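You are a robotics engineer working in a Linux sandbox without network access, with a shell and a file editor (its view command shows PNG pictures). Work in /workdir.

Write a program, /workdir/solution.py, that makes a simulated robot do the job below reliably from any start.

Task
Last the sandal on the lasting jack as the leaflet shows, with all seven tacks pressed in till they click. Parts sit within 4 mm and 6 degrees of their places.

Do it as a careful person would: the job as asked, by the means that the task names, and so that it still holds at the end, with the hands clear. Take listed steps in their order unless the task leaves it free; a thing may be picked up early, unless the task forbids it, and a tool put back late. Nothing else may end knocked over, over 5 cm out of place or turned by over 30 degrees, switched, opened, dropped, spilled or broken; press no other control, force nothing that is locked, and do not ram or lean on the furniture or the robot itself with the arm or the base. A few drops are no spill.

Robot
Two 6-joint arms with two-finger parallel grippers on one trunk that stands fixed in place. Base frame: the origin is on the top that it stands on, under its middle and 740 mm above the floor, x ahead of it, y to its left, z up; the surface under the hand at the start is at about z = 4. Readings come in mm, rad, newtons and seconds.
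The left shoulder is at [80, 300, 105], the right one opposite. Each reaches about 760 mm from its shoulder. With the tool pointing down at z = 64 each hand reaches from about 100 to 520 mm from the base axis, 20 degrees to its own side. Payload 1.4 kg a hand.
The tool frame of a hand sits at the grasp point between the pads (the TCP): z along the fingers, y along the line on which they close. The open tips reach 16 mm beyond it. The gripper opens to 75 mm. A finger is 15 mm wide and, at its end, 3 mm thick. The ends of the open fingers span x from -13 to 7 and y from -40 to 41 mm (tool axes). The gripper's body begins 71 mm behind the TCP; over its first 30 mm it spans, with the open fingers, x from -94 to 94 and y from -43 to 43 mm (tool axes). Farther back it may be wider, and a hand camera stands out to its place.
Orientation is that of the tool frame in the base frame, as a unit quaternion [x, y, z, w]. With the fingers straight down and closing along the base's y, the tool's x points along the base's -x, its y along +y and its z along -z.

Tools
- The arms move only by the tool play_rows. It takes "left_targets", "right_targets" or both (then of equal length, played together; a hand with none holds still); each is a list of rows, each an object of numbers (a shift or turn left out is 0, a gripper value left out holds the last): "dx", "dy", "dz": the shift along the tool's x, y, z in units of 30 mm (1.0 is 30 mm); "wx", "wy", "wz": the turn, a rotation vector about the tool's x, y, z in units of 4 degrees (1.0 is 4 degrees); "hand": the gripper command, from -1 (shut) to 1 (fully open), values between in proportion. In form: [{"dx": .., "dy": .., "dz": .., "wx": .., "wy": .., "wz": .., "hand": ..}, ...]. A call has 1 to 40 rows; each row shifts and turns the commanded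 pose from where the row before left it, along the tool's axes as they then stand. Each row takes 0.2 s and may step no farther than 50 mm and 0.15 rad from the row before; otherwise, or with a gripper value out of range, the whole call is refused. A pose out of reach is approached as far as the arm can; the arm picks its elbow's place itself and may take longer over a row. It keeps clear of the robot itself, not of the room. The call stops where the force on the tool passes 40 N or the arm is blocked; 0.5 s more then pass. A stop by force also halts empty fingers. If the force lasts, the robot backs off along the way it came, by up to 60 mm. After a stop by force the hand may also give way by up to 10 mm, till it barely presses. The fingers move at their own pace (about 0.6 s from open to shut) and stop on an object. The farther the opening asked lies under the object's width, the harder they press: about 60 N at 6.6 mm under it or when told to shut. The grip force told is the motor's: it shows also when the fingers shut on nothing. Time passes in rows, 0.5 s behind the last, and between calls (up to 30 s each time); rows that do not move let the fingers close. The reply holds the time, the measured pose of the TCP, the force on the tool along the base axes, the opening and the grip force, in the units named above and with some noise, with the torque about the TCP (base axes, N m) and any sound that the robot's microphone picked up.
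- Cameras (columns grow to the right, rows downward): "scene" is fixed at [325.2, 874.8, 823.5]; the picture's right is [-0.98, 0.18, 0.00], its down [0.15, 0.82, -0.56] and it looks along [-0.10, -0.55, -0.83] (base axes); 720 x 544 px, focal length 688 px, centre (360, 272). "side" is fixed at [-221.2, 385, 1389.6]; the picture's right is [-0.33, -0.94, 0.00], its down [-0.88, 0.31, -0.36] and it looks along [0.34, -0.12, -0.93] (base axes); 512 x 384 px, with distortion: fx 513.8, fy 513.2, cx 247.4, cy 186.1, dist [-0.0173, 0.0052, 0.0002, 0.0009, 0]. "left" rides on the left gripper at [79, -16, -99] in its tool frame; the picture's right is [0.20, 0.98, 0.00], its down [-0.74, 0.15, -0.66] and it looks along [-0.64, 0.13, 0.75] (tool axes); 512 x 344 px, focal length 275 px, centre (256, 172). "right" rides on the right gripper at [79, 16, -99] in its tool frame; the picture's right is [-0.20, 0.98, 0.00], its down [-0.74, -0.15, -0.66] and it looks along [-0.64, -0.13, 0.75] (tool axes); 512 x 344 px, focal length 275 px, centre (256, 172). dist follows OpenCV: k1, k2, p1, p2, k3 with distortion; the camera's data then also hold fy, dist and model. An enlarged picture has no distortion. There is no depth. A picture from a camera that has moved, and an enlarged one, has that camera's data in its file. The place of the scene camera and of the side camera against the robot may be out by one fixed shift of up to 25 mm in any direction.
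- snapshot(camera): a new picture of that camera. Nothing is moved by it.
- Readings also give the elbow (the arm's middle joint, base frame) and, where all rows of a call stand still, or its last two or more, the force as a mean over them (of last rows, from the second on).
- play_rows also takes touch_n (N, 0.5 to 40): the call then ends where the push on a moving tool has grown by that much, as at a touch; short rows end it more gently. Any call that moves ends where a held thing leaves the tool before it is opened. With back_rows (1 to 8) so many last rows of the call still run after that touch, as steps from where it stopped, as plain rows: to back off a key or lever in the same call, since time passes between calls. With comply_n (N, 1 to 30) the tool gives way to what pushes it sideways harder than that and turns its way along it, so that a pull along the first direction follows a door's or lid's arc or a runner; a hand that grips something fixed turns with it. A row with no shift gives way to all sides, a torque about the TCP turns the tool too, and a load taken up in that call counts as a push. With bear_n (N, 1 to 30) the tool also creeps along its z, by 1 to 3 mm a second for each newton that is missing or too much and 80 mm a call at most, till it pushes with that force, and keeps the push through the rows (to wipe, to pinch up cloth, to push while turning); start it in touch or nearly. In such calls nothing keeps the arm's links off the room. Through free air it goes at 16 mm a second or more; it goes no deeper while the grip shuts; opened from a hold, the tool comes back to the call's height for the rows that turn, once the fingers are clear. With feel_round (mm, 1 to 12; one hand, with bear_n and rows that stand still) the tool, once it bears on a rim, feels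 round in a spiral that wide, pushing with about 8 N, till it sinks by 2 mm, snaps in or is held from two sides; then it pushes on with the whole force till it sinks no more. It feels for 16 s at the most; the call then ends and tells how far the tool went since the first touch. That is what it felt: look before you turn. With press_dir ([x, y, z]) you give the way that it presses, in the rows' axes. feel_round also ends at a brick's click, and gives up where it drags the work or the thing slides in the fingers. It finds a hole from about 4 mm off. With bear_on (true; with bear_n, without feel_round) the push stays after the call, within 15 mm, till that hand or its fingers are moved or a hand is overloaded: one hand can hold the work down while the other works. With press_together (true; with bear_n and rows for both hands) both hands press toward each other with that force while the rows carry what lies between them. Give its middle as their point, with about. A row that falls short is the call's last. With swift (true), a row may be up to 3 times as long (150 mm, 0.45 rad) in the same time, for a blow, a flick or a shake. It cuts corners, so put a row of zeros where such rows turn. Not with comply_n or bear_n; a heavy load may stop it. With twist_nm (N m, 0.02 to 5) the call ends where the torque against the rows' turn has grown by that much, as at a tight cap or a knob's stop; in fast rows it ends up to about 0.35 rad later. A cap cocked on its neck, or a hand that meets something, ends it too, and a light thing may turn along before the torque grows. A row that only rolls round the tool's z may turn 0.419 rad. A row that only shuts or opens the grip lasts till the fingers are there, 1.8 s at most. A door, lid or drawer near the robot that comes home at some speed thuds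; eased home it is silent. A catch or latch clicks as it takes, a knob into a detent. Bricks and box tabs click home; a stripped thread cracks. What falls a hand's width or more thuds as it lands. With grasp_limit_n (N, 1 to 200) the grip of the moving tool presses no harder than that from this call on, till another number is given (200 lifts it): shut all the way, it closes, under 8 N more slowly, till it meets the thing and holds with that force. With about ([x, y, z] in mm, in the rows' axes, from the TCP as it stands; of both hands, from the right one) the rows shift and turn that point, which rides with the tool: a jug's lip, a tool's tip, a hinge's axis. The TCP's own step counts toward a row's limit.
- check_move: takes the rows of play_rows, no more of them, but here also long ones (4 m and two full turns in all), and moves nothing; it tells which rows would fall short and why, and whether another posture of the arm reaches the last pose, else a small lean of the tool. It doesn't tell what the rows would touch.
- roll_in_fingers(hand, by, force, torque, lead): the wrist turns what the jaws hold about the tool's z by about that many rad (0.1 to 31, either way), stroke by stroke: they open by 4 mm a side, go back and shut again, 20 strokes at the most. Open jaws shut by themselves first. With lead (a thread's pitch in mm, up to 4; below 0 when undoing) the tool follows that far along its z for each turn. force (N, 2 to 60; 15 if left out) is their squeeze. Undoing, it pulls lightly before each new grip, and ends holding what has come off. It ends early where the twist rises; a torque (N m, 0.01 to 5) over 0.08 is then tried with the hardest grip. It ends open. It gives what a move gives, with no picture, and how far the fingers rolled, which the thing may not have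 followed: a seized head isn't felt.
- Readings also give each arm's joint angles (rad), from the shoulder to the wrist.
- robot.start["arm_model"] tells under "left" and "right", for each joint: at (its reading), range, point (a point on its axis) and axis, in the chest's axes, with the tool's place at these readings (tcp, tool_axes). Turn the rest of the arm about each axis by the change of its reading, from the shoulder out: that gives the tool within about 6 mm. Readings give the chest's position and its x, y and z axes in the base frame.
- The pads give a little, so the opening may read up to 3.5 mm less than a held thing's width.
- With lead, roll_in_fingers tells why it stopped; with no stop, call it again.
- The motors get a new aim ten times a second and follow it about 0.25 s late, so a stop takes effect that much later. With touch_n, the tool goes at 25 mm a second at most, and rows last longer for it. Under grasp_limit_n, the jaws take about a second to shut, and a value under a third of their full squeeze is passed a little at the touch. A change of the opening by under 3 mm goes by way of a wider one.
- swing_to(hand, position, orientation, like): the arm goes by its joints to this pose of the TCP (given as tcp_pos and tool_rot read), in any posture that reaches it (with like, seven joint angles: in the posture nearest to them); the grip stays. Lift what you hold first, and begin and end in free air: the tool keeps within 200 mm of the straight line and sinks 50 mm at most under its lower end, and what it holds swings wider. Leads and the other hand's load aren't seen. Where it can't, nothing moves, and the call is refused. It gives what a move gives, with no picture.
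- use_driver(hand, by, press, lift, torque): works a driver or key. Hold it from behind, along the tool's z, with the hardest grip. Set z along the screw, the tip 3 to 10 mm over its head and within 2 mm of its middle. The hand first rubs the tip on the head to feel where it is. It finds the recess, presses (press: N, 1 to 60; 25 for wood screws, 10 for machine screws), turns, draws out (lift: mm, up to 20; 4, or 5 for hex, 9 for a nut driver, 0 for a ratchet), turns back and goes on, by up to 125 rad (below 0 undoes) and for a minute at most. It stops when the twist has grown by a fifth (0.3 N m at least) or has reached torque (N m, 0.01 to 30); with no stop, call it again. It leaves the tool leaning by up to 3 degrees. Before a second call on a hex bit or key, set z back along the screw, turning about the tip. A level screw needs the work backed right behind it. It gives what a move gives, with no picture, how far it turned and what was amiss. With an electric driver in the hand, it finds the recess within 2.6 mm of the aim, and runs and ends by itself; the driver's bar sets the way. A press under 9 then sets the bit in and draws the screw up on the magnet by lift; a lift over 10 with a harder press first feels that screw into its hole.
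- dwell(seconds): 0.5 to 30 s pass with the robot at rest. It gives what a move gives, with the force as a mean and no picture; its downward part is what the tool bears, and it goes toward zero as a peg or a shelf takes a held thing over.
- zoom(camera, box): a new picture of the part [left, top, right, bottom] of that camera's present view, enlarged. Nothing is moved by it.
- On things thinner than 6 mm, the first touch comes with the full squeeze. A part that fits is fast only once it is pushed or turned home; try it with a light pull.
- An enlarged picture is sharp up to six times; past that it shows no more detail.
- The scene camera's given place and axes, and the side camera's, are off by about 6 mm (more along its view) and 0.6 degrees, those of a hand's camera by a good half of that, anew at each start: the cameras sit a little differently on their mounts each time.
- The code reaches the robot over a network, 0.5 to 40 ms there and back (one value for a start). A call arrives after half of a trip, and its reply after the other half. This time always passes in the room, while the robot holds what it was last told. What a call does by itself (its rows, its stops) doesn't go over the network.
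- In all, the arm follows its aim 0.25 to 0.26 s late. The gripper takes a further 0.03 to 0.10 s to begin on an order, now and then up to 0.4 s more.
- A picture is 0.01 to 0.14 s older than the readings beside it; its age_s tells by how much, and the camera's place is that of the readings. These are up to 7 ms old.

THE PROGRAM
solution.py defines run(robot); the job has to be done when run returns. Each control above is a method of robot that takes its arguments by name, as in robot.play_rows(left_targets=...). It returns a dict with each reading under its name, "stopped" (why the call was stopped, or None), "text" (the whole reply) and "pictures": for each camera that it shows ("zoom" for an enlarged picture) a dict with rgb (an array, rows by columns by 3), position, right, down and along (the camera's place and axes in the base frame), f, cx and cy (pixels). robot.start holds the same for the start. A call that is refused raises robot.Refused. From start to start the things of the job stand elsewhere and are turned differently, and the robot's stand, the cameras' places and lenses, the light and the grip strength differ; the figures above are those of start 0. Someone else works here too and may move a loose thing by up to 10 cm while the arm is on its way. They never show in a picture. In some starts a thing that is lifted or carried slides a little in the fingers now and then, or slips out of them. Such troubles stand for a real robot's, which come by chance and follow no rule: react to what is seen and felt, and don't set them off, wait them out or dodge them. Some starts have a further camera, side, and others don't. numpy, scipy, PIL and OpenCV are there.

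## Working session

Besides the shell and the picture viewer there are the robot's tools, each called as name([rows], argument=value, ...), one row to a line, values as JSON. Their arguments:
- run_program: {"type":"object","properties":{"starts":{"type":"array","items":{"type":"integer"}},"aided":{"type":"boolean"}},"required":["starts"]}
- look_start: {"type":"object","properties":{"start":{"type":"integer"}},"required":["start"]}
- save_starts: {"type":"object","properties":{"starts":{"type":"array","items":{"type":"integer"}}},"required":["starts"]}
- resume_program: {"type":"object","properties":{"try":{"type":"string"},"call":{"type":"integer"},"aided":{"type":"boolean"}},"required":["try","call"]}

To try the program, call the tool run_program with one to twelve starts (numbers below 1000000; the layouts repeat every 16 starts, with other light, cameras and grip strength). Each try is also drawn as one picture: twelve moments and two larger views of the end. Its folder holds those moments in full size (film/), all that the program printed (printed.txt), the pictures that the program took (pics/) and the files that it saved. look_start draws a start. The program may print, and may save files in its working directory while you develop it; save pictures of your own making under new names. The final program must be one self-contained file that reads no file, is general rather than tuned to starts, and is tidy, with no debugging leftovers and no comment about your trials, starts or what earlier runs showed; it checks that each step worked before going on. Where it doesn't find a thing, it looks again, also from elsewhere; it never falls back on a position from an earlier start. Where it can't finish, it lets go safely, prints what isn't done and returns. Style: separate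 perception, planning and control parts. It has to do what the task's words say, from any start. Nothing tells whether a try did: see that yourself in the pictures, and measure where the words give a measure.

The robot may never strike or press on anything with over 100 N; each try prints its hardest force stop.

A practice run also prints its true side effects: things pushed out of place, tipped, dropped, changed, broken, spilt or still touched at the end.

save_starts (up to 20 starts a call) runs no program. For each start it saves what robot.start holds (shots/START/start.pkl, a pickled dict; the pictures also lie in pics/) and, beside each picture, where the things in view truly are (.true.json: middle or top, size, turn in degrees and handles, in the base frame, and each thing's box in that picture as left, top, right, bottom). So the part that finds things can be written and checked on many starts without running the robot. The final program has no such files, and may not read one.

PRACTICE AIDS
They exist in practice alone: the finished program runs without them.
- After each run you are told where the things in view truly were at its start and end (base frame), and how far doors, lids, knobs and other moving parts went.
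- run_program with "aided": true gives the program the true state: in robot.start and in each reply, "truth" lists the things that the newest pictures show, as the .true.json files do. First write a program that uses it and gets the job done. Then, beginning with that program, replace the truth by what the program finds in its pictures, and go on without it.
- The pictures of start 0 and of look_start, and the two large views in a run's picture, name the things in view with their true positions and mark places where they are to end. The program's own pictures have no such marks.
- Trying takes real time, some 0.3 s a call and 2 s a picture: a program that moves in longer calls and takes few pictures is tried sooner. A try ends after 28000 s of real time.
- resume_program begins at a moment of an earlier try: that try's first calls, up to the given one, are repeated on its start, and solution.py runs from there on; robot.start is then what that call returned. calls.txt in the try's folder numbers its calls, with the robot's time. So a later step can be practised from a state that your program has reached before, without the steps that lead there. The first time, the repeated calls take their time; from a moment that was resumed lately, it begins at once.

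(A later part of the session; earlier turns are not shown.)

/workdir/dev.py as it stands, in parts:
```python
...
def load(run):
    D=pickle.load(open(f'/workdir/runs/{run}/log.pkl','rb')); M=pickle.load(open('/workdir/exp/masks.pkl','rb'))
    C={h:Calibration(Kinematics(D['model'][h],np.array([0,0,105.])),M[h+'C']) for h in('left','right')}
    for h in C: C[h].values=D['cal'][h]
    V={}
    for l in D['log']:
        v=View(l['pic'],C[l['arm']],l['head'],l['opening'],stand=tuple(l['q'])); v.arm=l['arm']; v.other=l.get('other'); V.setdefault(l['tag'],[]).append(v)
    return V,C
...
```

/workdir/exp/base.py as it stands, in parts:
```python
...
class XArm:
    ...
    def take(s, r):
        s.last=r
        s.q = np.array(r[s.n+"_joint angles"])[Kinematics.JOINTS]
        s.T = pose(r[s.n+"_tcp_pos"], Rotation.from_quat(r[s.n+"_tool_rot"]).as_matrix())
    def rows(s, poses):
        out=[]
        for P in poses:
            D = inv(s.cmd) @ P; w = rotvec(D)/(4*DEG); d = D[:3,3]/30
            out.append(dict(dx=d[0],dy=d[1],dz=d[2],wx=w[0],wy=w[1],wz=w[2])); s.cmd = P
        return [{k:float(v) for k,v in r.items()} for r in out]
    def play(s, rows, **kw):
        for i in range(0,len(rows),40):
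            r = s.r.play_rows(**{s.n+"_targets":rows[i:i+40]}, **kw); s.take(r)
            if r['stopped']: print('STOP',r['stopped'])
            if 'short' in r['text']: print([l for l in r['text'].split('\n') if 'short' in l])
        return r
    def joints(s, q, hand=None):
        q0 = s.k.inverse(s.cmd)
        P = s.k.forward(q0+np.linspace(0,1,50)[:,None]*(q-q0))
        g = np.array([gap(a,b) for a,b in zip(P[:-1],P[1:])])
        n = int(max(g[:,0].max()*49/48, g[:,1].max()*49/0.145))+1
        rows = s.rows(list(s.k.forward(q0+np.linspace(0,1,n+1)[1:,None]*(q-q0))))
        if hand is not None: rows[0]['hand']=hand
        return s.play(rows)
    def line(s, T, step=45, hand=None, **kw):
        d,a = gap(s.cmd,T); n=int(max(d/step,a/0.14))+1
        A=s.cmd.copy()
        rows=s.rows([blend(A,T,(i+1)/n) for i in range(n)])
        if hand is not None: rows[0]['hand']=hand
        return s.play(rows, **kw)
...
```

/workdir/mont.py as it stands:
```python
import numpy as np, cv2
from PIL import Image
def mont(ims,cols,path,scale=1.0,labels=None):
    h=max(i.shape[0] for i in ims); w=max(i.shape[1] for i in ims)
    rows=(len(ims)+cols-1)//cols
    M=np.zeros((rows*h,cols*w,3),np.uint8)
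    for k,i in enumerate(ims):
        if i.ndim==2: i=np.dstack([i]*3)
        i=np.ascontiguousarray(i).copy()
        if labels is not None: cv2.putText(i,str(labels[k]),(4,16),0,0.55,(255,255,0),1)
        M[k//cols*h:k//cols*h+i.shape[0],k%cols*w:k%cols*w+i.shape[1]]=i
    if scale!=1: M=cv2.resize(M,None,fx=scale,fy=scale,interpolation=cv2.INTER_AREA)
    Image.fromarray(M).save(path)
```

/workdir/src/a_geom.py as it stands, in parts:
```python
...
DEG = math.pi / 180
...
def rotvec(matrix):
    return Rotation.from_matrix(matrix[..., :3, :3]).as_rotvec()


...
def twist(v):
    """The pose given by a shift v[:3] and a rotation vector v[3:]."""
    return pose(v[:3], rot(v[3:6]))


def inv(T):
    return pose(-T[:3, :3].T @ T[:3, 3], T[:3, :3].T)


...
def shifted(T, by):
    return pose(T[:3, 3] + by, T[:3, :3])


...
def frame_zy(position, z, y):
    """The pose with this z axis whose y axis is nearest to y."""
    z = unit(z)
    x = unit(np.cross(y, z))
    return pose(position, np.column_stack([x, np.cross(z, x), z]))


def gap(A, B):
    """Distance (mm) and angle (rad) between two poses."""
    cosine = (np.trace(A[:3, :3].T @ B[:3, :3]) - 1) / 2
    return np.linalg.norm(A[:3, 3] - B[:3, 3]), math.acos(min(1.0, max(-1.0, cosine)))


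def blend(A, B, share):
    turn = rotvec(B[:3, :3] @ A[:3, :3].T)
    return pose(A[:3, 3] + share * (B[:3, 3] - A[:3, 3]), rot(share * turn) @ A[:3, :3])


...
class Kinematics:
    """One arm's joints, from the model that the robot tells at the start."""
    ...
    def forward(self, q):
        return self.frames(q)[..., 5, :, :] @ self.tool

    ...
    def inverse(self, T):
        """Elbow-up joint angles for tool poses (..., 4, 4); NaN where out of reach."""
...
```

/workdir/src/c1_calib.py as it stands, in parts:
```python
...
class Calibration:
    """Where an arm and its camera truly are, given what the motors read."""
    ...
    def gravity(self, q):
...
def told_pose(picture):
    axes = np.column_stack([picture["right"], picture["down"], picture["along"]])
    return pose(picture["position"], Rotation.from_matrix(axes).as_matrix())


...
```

View /workdir/pics/a.png

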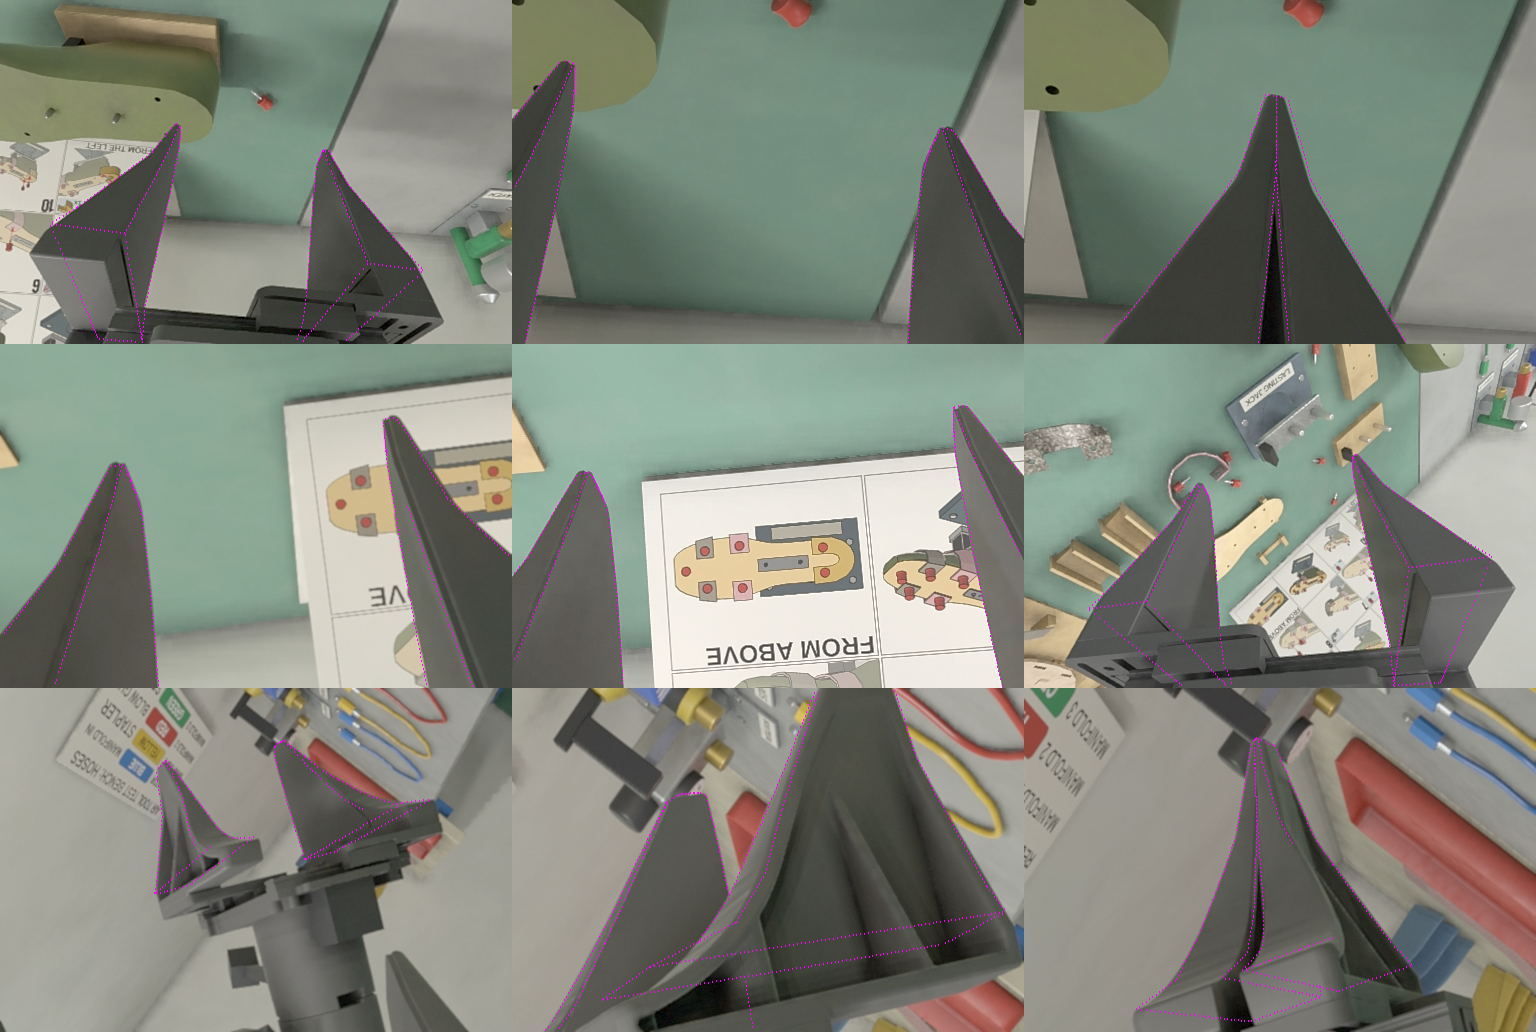

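```bash
cd /workdir
python - <<'E'
from dev import *
for run in ('006_start6','007_start6','007_start12','007_start10'):
    D=pickle.load(open(f'runs/{run}/log.pkl','rb')); M=pickle.load(open('exp/masks.pkl','rb'))
    for h in('left','right'):
        k=Kinematics(D['model'][h],np.array([0,0,105.])); c=Calibration(k,M[h+'C'])
        L=[l for l in D['log'] if l['arm']==h and l['tag'] in('v','v2')]
        q=np.array([k.inverse(told_pose(l['pic'])@inv(c.told_mount)) for l in L]); cm=np.array([k.inverse(l['cmd']) for l in L]); hd=np.array([l['head'] for l in L]); g=c.gravity(q)
        e=(q-cm)*1000; out=[]
        for j in range(6):
            A=np.c_[np.ones(len(q)),hd[:,j],g[:,j]]; x=np.linalg.lstsq(A,e[:,j],rcond=None)[0]; out.append('%5.1f %5.1f %5.1f|%4.1f'%(*x,np.std(A@x-e[:,j])))
        print(run[4:],h[0],len(L),'  '.join(out))
print(np.c_[e*hd].round(1)[:14]); print(D['model']['left']['range'])
print((q-np.array([l['q'] for l in L])).std(0)*1000)
E
cat runs/007_start6/calls.txt | head -8
```

```text
start6 l 19   0.0  -2.8   0.0| 3.1    1.9  -4.6  -0.4| 4.3   36.3  -5.7  -6.6| 6.7    3.1  -4.9  -7.1| 5.7   -0.9  -2.8   0.1| 3.2   -0.5  -3.9 -82.3| 4.1
start6 r 24   1.7  -1.1   0.0| 5.9   -0.0  -4.9   0.2| 7.4   33.0  -4.0  -7.2| 8.5   -3.1  -3.7   2.9| 9.0    1.1  -3.4   8.9| 2.6    0.9  -3.7 -274.6| 6.8
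start6 l 23   1.7  -3.5   0.0| 4.7    4.9  -3.7  -1.2| 4.0    6.9  -6.8  -0.6| 6.2   -2.1  -2.2   1.1| 6.0   -0.0  -4.0  -2.4| 2.1    0.3  -2.2  39.7| 5.7
start6 r 26   0.6  -1.7   0.0| 5.5   -3.3  -6.2   1.1| 5.9   19.7  -3.2  -5.2|10.9    2.0  -0.6   1.6| 9.6   -0.1  -2.7   7.6| 2.9   -0.2  -1.2 -120.1| 6.0
start12 l 29  -2.8  -0.9   0.0| 2.5   -6.5  -3.1   0.3| 5.8  -14.4  -4.6   4.4| 6.4   -3.3  -5.3   1.2| 5.2   -1.4  -3.8   2.6| 4.0   -2.0  -3.0 -50.8| 4.3
start12 r 24   2.0  -2.1   0.0| 3.9   -5.5  -5.4   0.8| 4.6   58.1  -3.6 -11.5| 5.8   -2.7  -3.2   9.7| 4.7    3.0  -5.3   0.6| 2.7    1.3  -3.8  43.9| 4.2
start10 l 18   0.8  -1.9   0.0| 2.2   -5.6  -5.8   0.4| 3.5   33.8  -4.6  -5.2| 4.6   -2.6  -3.3  -3.0| 5.8    3.3  -3.5  -2.3| 2.6    1.7  -3.6  68.9| 2.9
start10 r 27   0.3  -2.3   0.0| 3.7   -3.1  -5.3   0.5| 4.7   40.0  -0.5  -7.7| 8.4   -7.7   0.1  12.0| 7.4   -1.2  -2.5   3.2| 2.4   -3.2  -4.9 -119.8| 4.2
[[  1.3 -10.2 -10.5  -9.3  -0.4  -1.1]
 [ -1.6  -5.7  -3.7  11.1  -8.4  -6.2]
 [ -7.4   2.7  -4.9  -3.4  -1.3   0.1]
 [ -6.5  -4.9  -5.7  -5.   -4.2  -5.8]
 [  1.7  -2.2   2.8   6.7  -0.1  -1.2]
 [ -7.7  -4.1  -1.1  11.6  -1.1   4.7]
 [ -0.3  -2.8  -4.2  -0.9  -0.5   4.3]
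 [-13.1   1.3   6.7 -22.5   6.3 -20.8]
 [  1.6  -7.3  -4.9  -1.5  -3.3   1.4]
 [  2.4  -7.    0.4  -1.   -3.9  -6.6]
 [ -1.5   3.7  17.3  14.4  -2.8  -8.2]
 [ -2.8   3.3  15.3   7.9  -3.4  -7.8]
 [ -0.4 -11.2   2.2   3.9  -0.2  -5. ]
 [ -4.5   1.4 -16.6  10.6  -2.2   3.4]]
[[-2.58309, 3.01942], [-1.53589, 2.05949], [0.0, 0.0], [0.03491, 3.05433], [-1.53589, 1.53589], [0.03491, 3.10669], [-2.05949, 2.05949]]
[2.51 2.77 5.66 3.58 1.27 3.13]
1 1.8 s play_rows
2 3.7 s play_rows
3 6.0 s play_rows
4 6.0 s snapshot
5 8.2 s play_rows
6 8.2 s snapshot
7 9.3 s play_rows
8 9.3 s snapshot
```

```bash
cd /workdir && python - <<'E'
from dev import *
np.set_printoptions(precision=3)
M=pickle.load(open('exp/masks.pkl','rb'))
for run in ('006_start6','007_start6','007_start12','007_start10'):
    D=pickle.load(open(f'runs/{run}/log.pkl','rb'))
    for h in('left','right'):
        k=Kinematics(D['model'][h],np.array([0,0,105.]))
        L=[l for l in D['log'] if l['arm']==h and l['tag'] in('v','v2')]
        for nm,f in(('tcp',lambda l:l['T']),('fk',lambda l:k.forward(l['q']))):
            E=np.array([inv(f(l))@told_pose(l['pic'])@inv(M[h+'C']) for l in L]); e=np.c_[E[:,:3,3],rotvec(E)/DEG]
            print(run,h,nm,e.mean(0),e.std(0))
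A=D['log']
for a,b in zip(A[:-1],A[1:]):
    if a['tag']=='v2' and b['tag']!='v2': d=gap(told_pose(a['pic']),told_pose(b['pic'])); print(round(d[0],2),end=' ')
print({k:v for k,v in A[3]['pic'].items() if k!='rgb'})
E
cat exp/e2.py | head -70
```

```text
006_start6 left tcp [-0.138 -0.212 -0.074  0.016 -0.01  -0.009] [0.665 0.468 0.41  0.069 0.079 0.043]
006_start6 left fk [-0.212 -0.252 -0.001  0.012 -0.017 -0.015] [0.581 0.441 0.456 0.06  0.058 0.045]
006_start6 right tcp [-0.045 -0.109  0.004 -0.01   0.007  0.   ] [0.708 0.669 0.372 0.067 0.079 0.047]
006_start6 right fk [-0.06  -0.218  0.049  0.001 -0.004  0.02 ] [0.79  0.676 0.456 0.073 0.055 0.061]
007_start6 left tcp [-0.163  0.003 -0.051 -0.029 -0.038  0.001] [0.729 0.449 0.404 0.043 0.061 0.045]
007_start6 left fk [-0.188 -0.06   0.032 -0.013 -0.018  0.005] [0.653 0.465 0.388 0.066 0.063 0.06 ]
007_start6 right tcp [-0.208 -0.332 -0.041 -0.001  0.028  0.029] [0.593 0.637 0.391 0.062 0.052 0.047]
007_start6 right fk [-0.135 -0.507 -0.018  0.022  0.011  0.01 ] [0.646 0.663 0.38  0.054 0.044 0.044]
007_start12 left tcp [-0.116  0.078 -0.433  0.011 -0.043  0.02 ] [0.312 0.317 0.261 0.097 0.109 0.062]
007_start12 left fk [-0.139  0.058 -0.388  0.    -0.043  0.012] [0.335 0.339 0.342 0.113 0.088 0.069]
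007_start12 right tcp [ 0.139 -0.198  0.122  0.005  0.055 -0.019] [0.402 0.431 0.282 0.094 0.123 0.064]
007_start12 right fk [ 0.169 -0.208  0.129  0.014  0.057 -0.015] [0.403 0.488 0.329 0.1   0.108 0.071]
007_start10 left tcp [-0.197  0.11   0.028 -0.008 -0.019 -0.067] [0.231 0.26  0.194 0.043 0.063 0.039]
007_start10 left fk [-0.215  0.052 -0.049 -0.006 -0.043 -0.063] [0.395 0.284 0.303 0.056 0.069 0.046]
007_start10 right tcp [ 0.335 -0.231  0.697  0.018  0.022 -0.104] [0.411 0.541 0.247 0.05  0.056 0.043]
007_start10 right fk [ 0.278 -0.129  0.666  0.006 -0.016 -0.101] [0.541 0.6   0.302 0.06  0.064 0.057]
0.1 0.32 0.14 0.14 0.65 0.57 0.81 0.14 0.0 0.0 0.1 0.0 0.1 0.0 0.1 0.28 0.5 0.0 0.14 0.1 0.24 0.0 0.1 0.14 0.22 0.14 0.0 0.0 0.14 {'position': array([268.5, -55.2, 355.9]), 'right': array([-0.709,  0.579, -0.402]), 'down': array([0.604, 0.793, 0.078]), 'along': array([ 0.364, -0.187, -0.912]), 'f': 275.1, 'cx': 256.0, 'cy': 172.0, 'age_s': 0.035}

import os
LOG=open('log.txt','w')
def say(*a): print(*a,file=LOG,flush=True)
GP=np.array([[0,y,16] for y in(-40,40)]+[[x,y,z] for x in(-94,0,100) for y in(-60,60) for z in(-71,-115)]+[[-44+x,y,z] for x in(-45,45) for y in(-45,45) for z in(-150,-215)])
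def run(robot):
    M=pickle.load(open('/workdir/exp/masks.pkl','rb'))
    log=[]; t0=time.time()
    A={h:XArm(robot,h,log) for h in ('left','right')}
    C={h:Calibration(A[h].k,M[h+'C']) for h in A}
    park=np.array([-0.5,0.1,1.4,1.0,1.57,0])
    for h in A: A[h].joints(park)
    V=[]
    def go(a,q,**kw):
        q0=a.q.copy(); a.joints(q,**kw); a.head=np.sign(a.q-q0)
    def shot(a,tag,box=None):
        p=a.shot(tag,box); log[-1]['head']=a.head; return View(p,C[a.n],a.head,75)
    for h in A:
        for q in M['q'][h]: go(A[h],q); V.append(shot(A[h],'v'))
        A[h].joints(park)
    say(calibrate(V,lambda v:M['left' if v.calibration is C['left'] else 'right']))
    th=robot.start['truth']
    th=th['things'] if isinstance(th,dict) else th
    get=lambda n:[np.array(t['centre']) for t in th if n in t['name']]
    last=get('last')[0]; ins=get('insole')[0]
    on_stand=abs(last[2]-56)<2
    tacks=sorted(get('tack'),key=lambda p:np.linalg.norm(p-[200,100,0]))
    if on_stand: jobs=[('jack',np.array([275,40,45.]),85,14),('last',last,120,14),('insole',ins,120,6),('heel',get('heel piece')[0],38,12),('shank',get('shank')[0],38,4),('tack',tacks[0],16,6)]
    else: jobs=[('last',last,120,10),('vamp',get('vamp')[0],48,12),('toe',get('toe band')[0],48,12),('stand',np.array([423,165,25.]),70,5)]
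    rng=np.random.default_rng(2)
    cur=None
    for name,c,rad,n in jobs:
        cands=[]
        for h in A:
            a=A[h]; q=rng.uniform([-1,-1.2,0.4,-1.45,0.1,-1.95],[1.9,1.6,2.9,1.45,3.04,1.95],(150000,6))
            T=a.k.forward(q); cam=T@C[h].mount()
            d=np.einsum('nji,nj->ni',cam[:,:3,:3],c-cam[:,:3,3]); dist=np.linalg.norm(d,axis=1)
            u,v=d[:,0]/d[:,2],d[:,1]/d[:,2]
            G=np.einsum('nij,kj->nki',T[:,:3,:3],GP)+T[:,None,:3,3]
            ok=(d[:,2]>0)&(abs(u)<0.35)&(v>-0.6+rad/dist*0.8)&(v<-0.17-min(rad,60)/dist*0.6)&(dist<230+1.2*rad)&(G[:,:,2].min(1)>118)&((G[:,:,0]-0.25*G[:,:,2]).max(1)<500)&(np.hypot(G[:,:,0],G[:,:,1]).min(1)>120)&(G[:,:,0].min(1)>-20)
            ok&=np.hypot(G[:,:,0]-60,abs(G[:,:,1])-300).min(1)>120
            for i in np.where(ok)[0]: cands.append((h,q[i],unit(cam[i,:3,3]-c)))
        say(name,len(cands))
        if not cands: continue
        D=np.array([x[2] for x in cands]); pick=[int(D[:,2].argmax())]
        while len(pick)<min(n,len(D)): pick.append(int((D@D[pick].T).max(1).argmin()))
        for h in sorted(A,key=lambda h:h!=cur):
            qs=[cands[i][1] for i in pick if cands[i][0]==h]; a=A[h]
            if qs and cur not in(None,h): A[cur].joints(np.r_[A[cur].q[0],park[1:]]); A[cur].joints(park)
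            while qs:
                cur=h; q=qs.pop(int(np.argmin([np.abs(q-a.q).max() for q in qs])))
                def low(q0,q1):
                    T=a.k.forward(q0+np.linspace(0,1,20)[:,None]*(q1-q0)); G=np.einsum('nij,kj->nki',T[:,:3,:3],GP)+T[:,None,:3,3]
                    return G[:,:,2].min()<112 or (G[:,:,0]-0.25*G[:,:,2]).max()>510 or np.hypot(G[:,:,0],G[:,:,1]).min()<110
                if low(a.q,q):
                    mid=(a.q+q)/2; mid[1:4]=[-0.05,1.25,0.9]
                    if low(a.q,mid) or low(mid,q): say('skip'); continue
                    a.joints(mid)
                go(a,q); v=shot(a,'v2')
                uv=v.project(c)+0.5; r=275*rad/np.linalg.norm(v.pose[:3,3]-c)*1.15
                r=max(r,29); shot(a,name,[max(uv[0]-r*1.49,0),max(uv[1]-r,0),min(uv[0]+r*1.49,512),min(uv[1]+r,344)])
        say(name,time.time()-t0)
    A[cur].joints(np.r_[A[cur].q[0],park[1:]]); A[cur].joints(park)
    for h in A:
        a=A[h]; go(a,np.array([0.1,0.2,1.5,1.2,1.57,0]))
        for hand in (1,0.3,-0.4,-1):
            a.play([{'hand':hand}]); shot(a,'fing'); shot(a,'fingz',[156,100,356,234])
    pickle.dump(dict(log=log,cal={h:C[h].values for h in C},model=robot.start['arm_model']),open('log.pkl','wb'))
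```

```bash
cd /workdir && cat > exp/e4.py <<'E'

LOG=open('log.txt','w')
def say(*a): print(*a,file=LOG,flush=True)
def run(robot):
    log=[]; a=XArm(robot,'left',log); R=[]
    def rec(tag):
        r=a.last; R.append(dict(tag=tag,t=r['time'],q=a.q.copy(),T=a.T.copy(),cmd=a.cmd.copy(),f=np.array(r['left_ft_force']),text=r['text']))
    XArm(robot,'right',log).joints(np.array([-0.5,0.1,1.4,1.0,1.57,0]))
    a.joints(np.array([0,0.1,1.4,1.0,1.57,0]))
    T0=frame_zy([290,60,220],[0.35,-0.35,-0.87],[0.7,0.7,0])
    a.joints(a.k.inverse(T0)); rec('fast')
    for i in range(4): a.play([{}]); rec('wait')
    a.take(robot.dwell(seconds=10)); rec('dwell')
    for ax in (0,2):
        for d,n in((1,7),(-1,10),(0.3,8)):
            for i in range(n): a.play(a.rows([shifted(a.cmd,np.eye(3)[ax]*d)])); rec('step%d'%ax)
    rng=np.random.default_rng(0)
    for mode in('ease','ease3','plain'):
      for i in range(14):
        T=T0@twist(rng.normal(size=6)*[15,15,15,.08,.08,.08]); A=a.cmd.copy()
        s={'ease':[.25,.55,.78,.9,.96,.99,1],'plain':[.5,1],'ease3':[.4,.8,.95,1,1]}[mode]
        a.play(a.rows([blend(A,T,x) for x in s])); rec(mode)
        if i<4: a.play([{}]); rec('wait')
    T1=frame_zy([330,300,60],[0,0,-1],Y)
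    a.joints(a.k.inverse(shifted(T1,[0,0,70])),hand=-1); a.line(T1,step=15); rec('pre')
    for tn in(3,6,12):
        a.line(shifted(T1,[0,0,-55]),step=3,touch_n=tn); rec('touch%d'%tn)
        a.play([{},{}]); rec('after')
        a.play([{'dz':-5/30},{},{}]); rec('up5')
        a.play([{'dz':-15/30},{},{}]); rec('up15')
        a.cmd=a.T.copy(); a.line(T1,step=15); rec('back')
    a.line(shifted(T1,[0,0,-30]),step=10); rec('near')
    for bn in(3,10,20):
        a.play([{}]*8,bear_n=bn); rec('bear%d'%bn)
        a.play([{},{}]); rec('after')
        a.play([{'dz':-8/30},{},{}]); rec('up8')
    a.play([{'dz':-1},{'dz':-1}])
    pickle.dump(dict(R=R,model=robot.start['arm_model']),open('log.pkl','wb'))
E
cat src/a_geom.py exp/base.py exp/e4.py > solution.py
```

```text
(no output)
```

run_program(starts=[6,22])

```text
start 6: the program crashed; ended at 122 s after 110 calls; force stops 0; side effects: none; picture: runs/008_start6/film.png
truly, at the start (base frame, mm): flat-soled last middle [423.0, 127.0, 56.0], turned -90.0 degrees; punched insole middle [413.0, -143.0, 15.0], turned -90.0 degrees; short shank middle [333.0, -18.0, 1.0], turned -94.0 degrees; pink vamp strap middle [292.0, -116.0, 14.0], turned 157.0 degrees; glitter toe band middle [247.0, -94.0, 16.0], turned -119.0 degrees; gold heel piece middle [126.0, 201.0, 14.0], turned -40.0 degrees; lasting tack middle [491.0, 29.0, 6.0], turned -154.0 degrees; lasting tack middle [175.0, 60.0, 6.0], turned -174.0 degrees; lasting tack middle [86.0, -80.0, 6.0], turned -27.0 degrees; lasting tack middle [348.0, 113.0, 6.0], turned 103.0 degrees; lasting tack middle [265.0, 315.0, 6.0], turned 150.0 degrees; lasting tack middle [464.0, 275.0, 6.0], turned 139.0 degrees; lasting tack middle [117.0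, 114.0, 6.0], turned -50.0 degrees; jewel stud middle [438.0, -394.0, 22.0], turned 0.0 degrees; bent shank middle [258.0, -372.0, 35.0], turned 0.0 degrees; tall silver strap middle [470.0, -462.0, 34.0], turned 0.0 degrees
truly, at the end (base frame, mm): flat-soled last middle [423.0, 127.0, 56.0], turned -90.0 degrees; punched insole middle [413.0, -143.0, 15.0], turned -90.0 degrees; short shank middle [333.0, -18.0, 1.0], turned -94.0 degrees; pink vamp strap middle [292.0, -116.0, 14.0], turned 157.0 degrees; glitter toe band middle [247.0, -94.0, 16.0], turned -119.0 degrees; gold heel piece middle [126.0, 201.0, 14.0], turned -40.0 degrees; lasting tack middle [491.0, 29.0, 6.0], turned -154.0 degrees; lasting tack middle [175.0, 60.0, 6.0], turned -174.0 degrees; lasting tack middle [86.0, -80.0, 6.0], turned -27.0 degrees; lasting tack middle [348.0, 113.0, 6.0], turned 103.0 degrees; lasting tack middle [265.0, 315.0, 6.0], turned 150.0 degrees; lasting tack middle [464.0, 275.0, 6.0], turned 139.0 degrees; lasting tack middle [117.0, 114.0, 6.0], turned -50.0 degrees; tall silver strap middle [470.0, -462.0, 34.0], turned 0.0 degrees; padded heel pin middle [498.0, -546.0, 33.0], turned 0.0 degrees; left footbed middle [311.0, -454.0, 33.0], turned 0.0 degrees
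Traceback (most recent call last):
  File "solution.py", line 235, in run
    a.play(a.rows([blend(A,T,x) for x in s])); rec(mode)
    ~~~~~~^^^^^^^^^^^^^^^^^^^^^^^^^^^^^^^^^^^
  File "solution.py", line 188, in play
    r = s.r.play_rows(**{s.n+"_targets":rows[i:i+40]}, **kw); s.take(r)
Refused: row 1 steps farther than a row can; nothing moved

start 22: the program crashed; ended at 122 s after 110 calls; force stops 0; side effects: none; picture: runs/008_start22/film.png
truly, at the start (base frame, mm): flat-soled last middle [423.0, 127.0, 56.0], turned -90.0 degrees; punched insole middle [413.0, -143.0, 15.0], turned -90.0 degrees; short shank middle [333.0, -18.0, 1.0], turned -94.0 degrees; pink vamp strap middle [292.0, -116.0, 14.0], turned 157.0 degrees; glitter toe band middle [247.0, -94.0, 16.0], turned -119.0 degrees; gold heel piece middle [126.0, 201.0, 14.0], turned -40.0 degrees; lasting tack middle [491.0, 29.0, 6.0], turned -154.0 degrees; lasting tack middle [175.0, 60.0, 6.0], turned -174.0 degrees; lasting tack middle [86.0, -80.0, 6.0], turned -27.0 degrees; lasting tack middle [348.0, 113.0, 6.0], turned 103.0 degrees; lasting tack middle [265.0, 315.0, 6.0], turned 150.0 degrees; lasting tack middle [464.0, 275.0, 6.0], turned 139.0 degrees; lasting tack middle [117.0, 114.0, 6.0], turned -50.0 degrees; jewel stud middle [438.0, -394.0, 22.0], turned 0.0 degrees; bent shank middle [258.0, -372.0, 35.0], turned 0.0 degrees; tall silver strap middle [470.0, -462.0, 34.0], turned 0.0 degrees
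truly, at the end (base frame, mm): flat-soled last middle [423.0, 127.0, 56.0], turned -90.0 degrees; punched insole middle [413.0, -143.0, 15.0], turned -90.0 degrees; short shank middle [333.0, -18.0, 1.0], turned -94.0 degrees; pink vamp strap middle [292.0, -116.0, 14.0], turned 157.0 degrees; glitter toe band middle [247.0, -94.0, 16.0], turned -119.0 degrees; gold heel piece middle [126.0, 201.0, 14.0], turned -40.0 degrees; lasting tack middle [491.0, 29.0, 6.0], turned -154.0 degrees; lasting tack middle [175.0, 60.0, 6.0], turned -174.0 degrees; lasting tack middle [86.0, -80.0, 6.0], turned -27.0 degrees; lasting tack middle [348.0, 113.0, 6.0], turned 103.0 degrees; lasting tack middle [265.0, 315.0, 6.0], turned 150.0 degrees; lasting tack middle [464.0, 275.0, 6.0], turned 139.0 degrees; lasting tack middle [117.0, 114.0, 6.0], turned -50.0 degrees; tall silver strap middle [470.0, -462.0, 34.0], turned 0.0 degrees; padded heel pin middle [498.0, -546.0, 33.0], turned 0.0 degrees; left footbed middle [311.0, -454.0, 33.0], turned 0.0 degrees
Traceback (most recent call last):
  File "solution.py", line 235, in run
    a.play(a.rows([blend(A,T,x) for x in s])); rec(mode)
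    ~~~~~~^^^^^^^^^^^^^^^^^^^^^^^^^^^^^^^^^^^
  File "solution.py", line 188, in play
    r = s.r.play_rows(**{s.n+"_targets":rows[i:i+40]}, **kw); s.take(r)
Refused: row 1 steps farther than a row can; nothing moved
```

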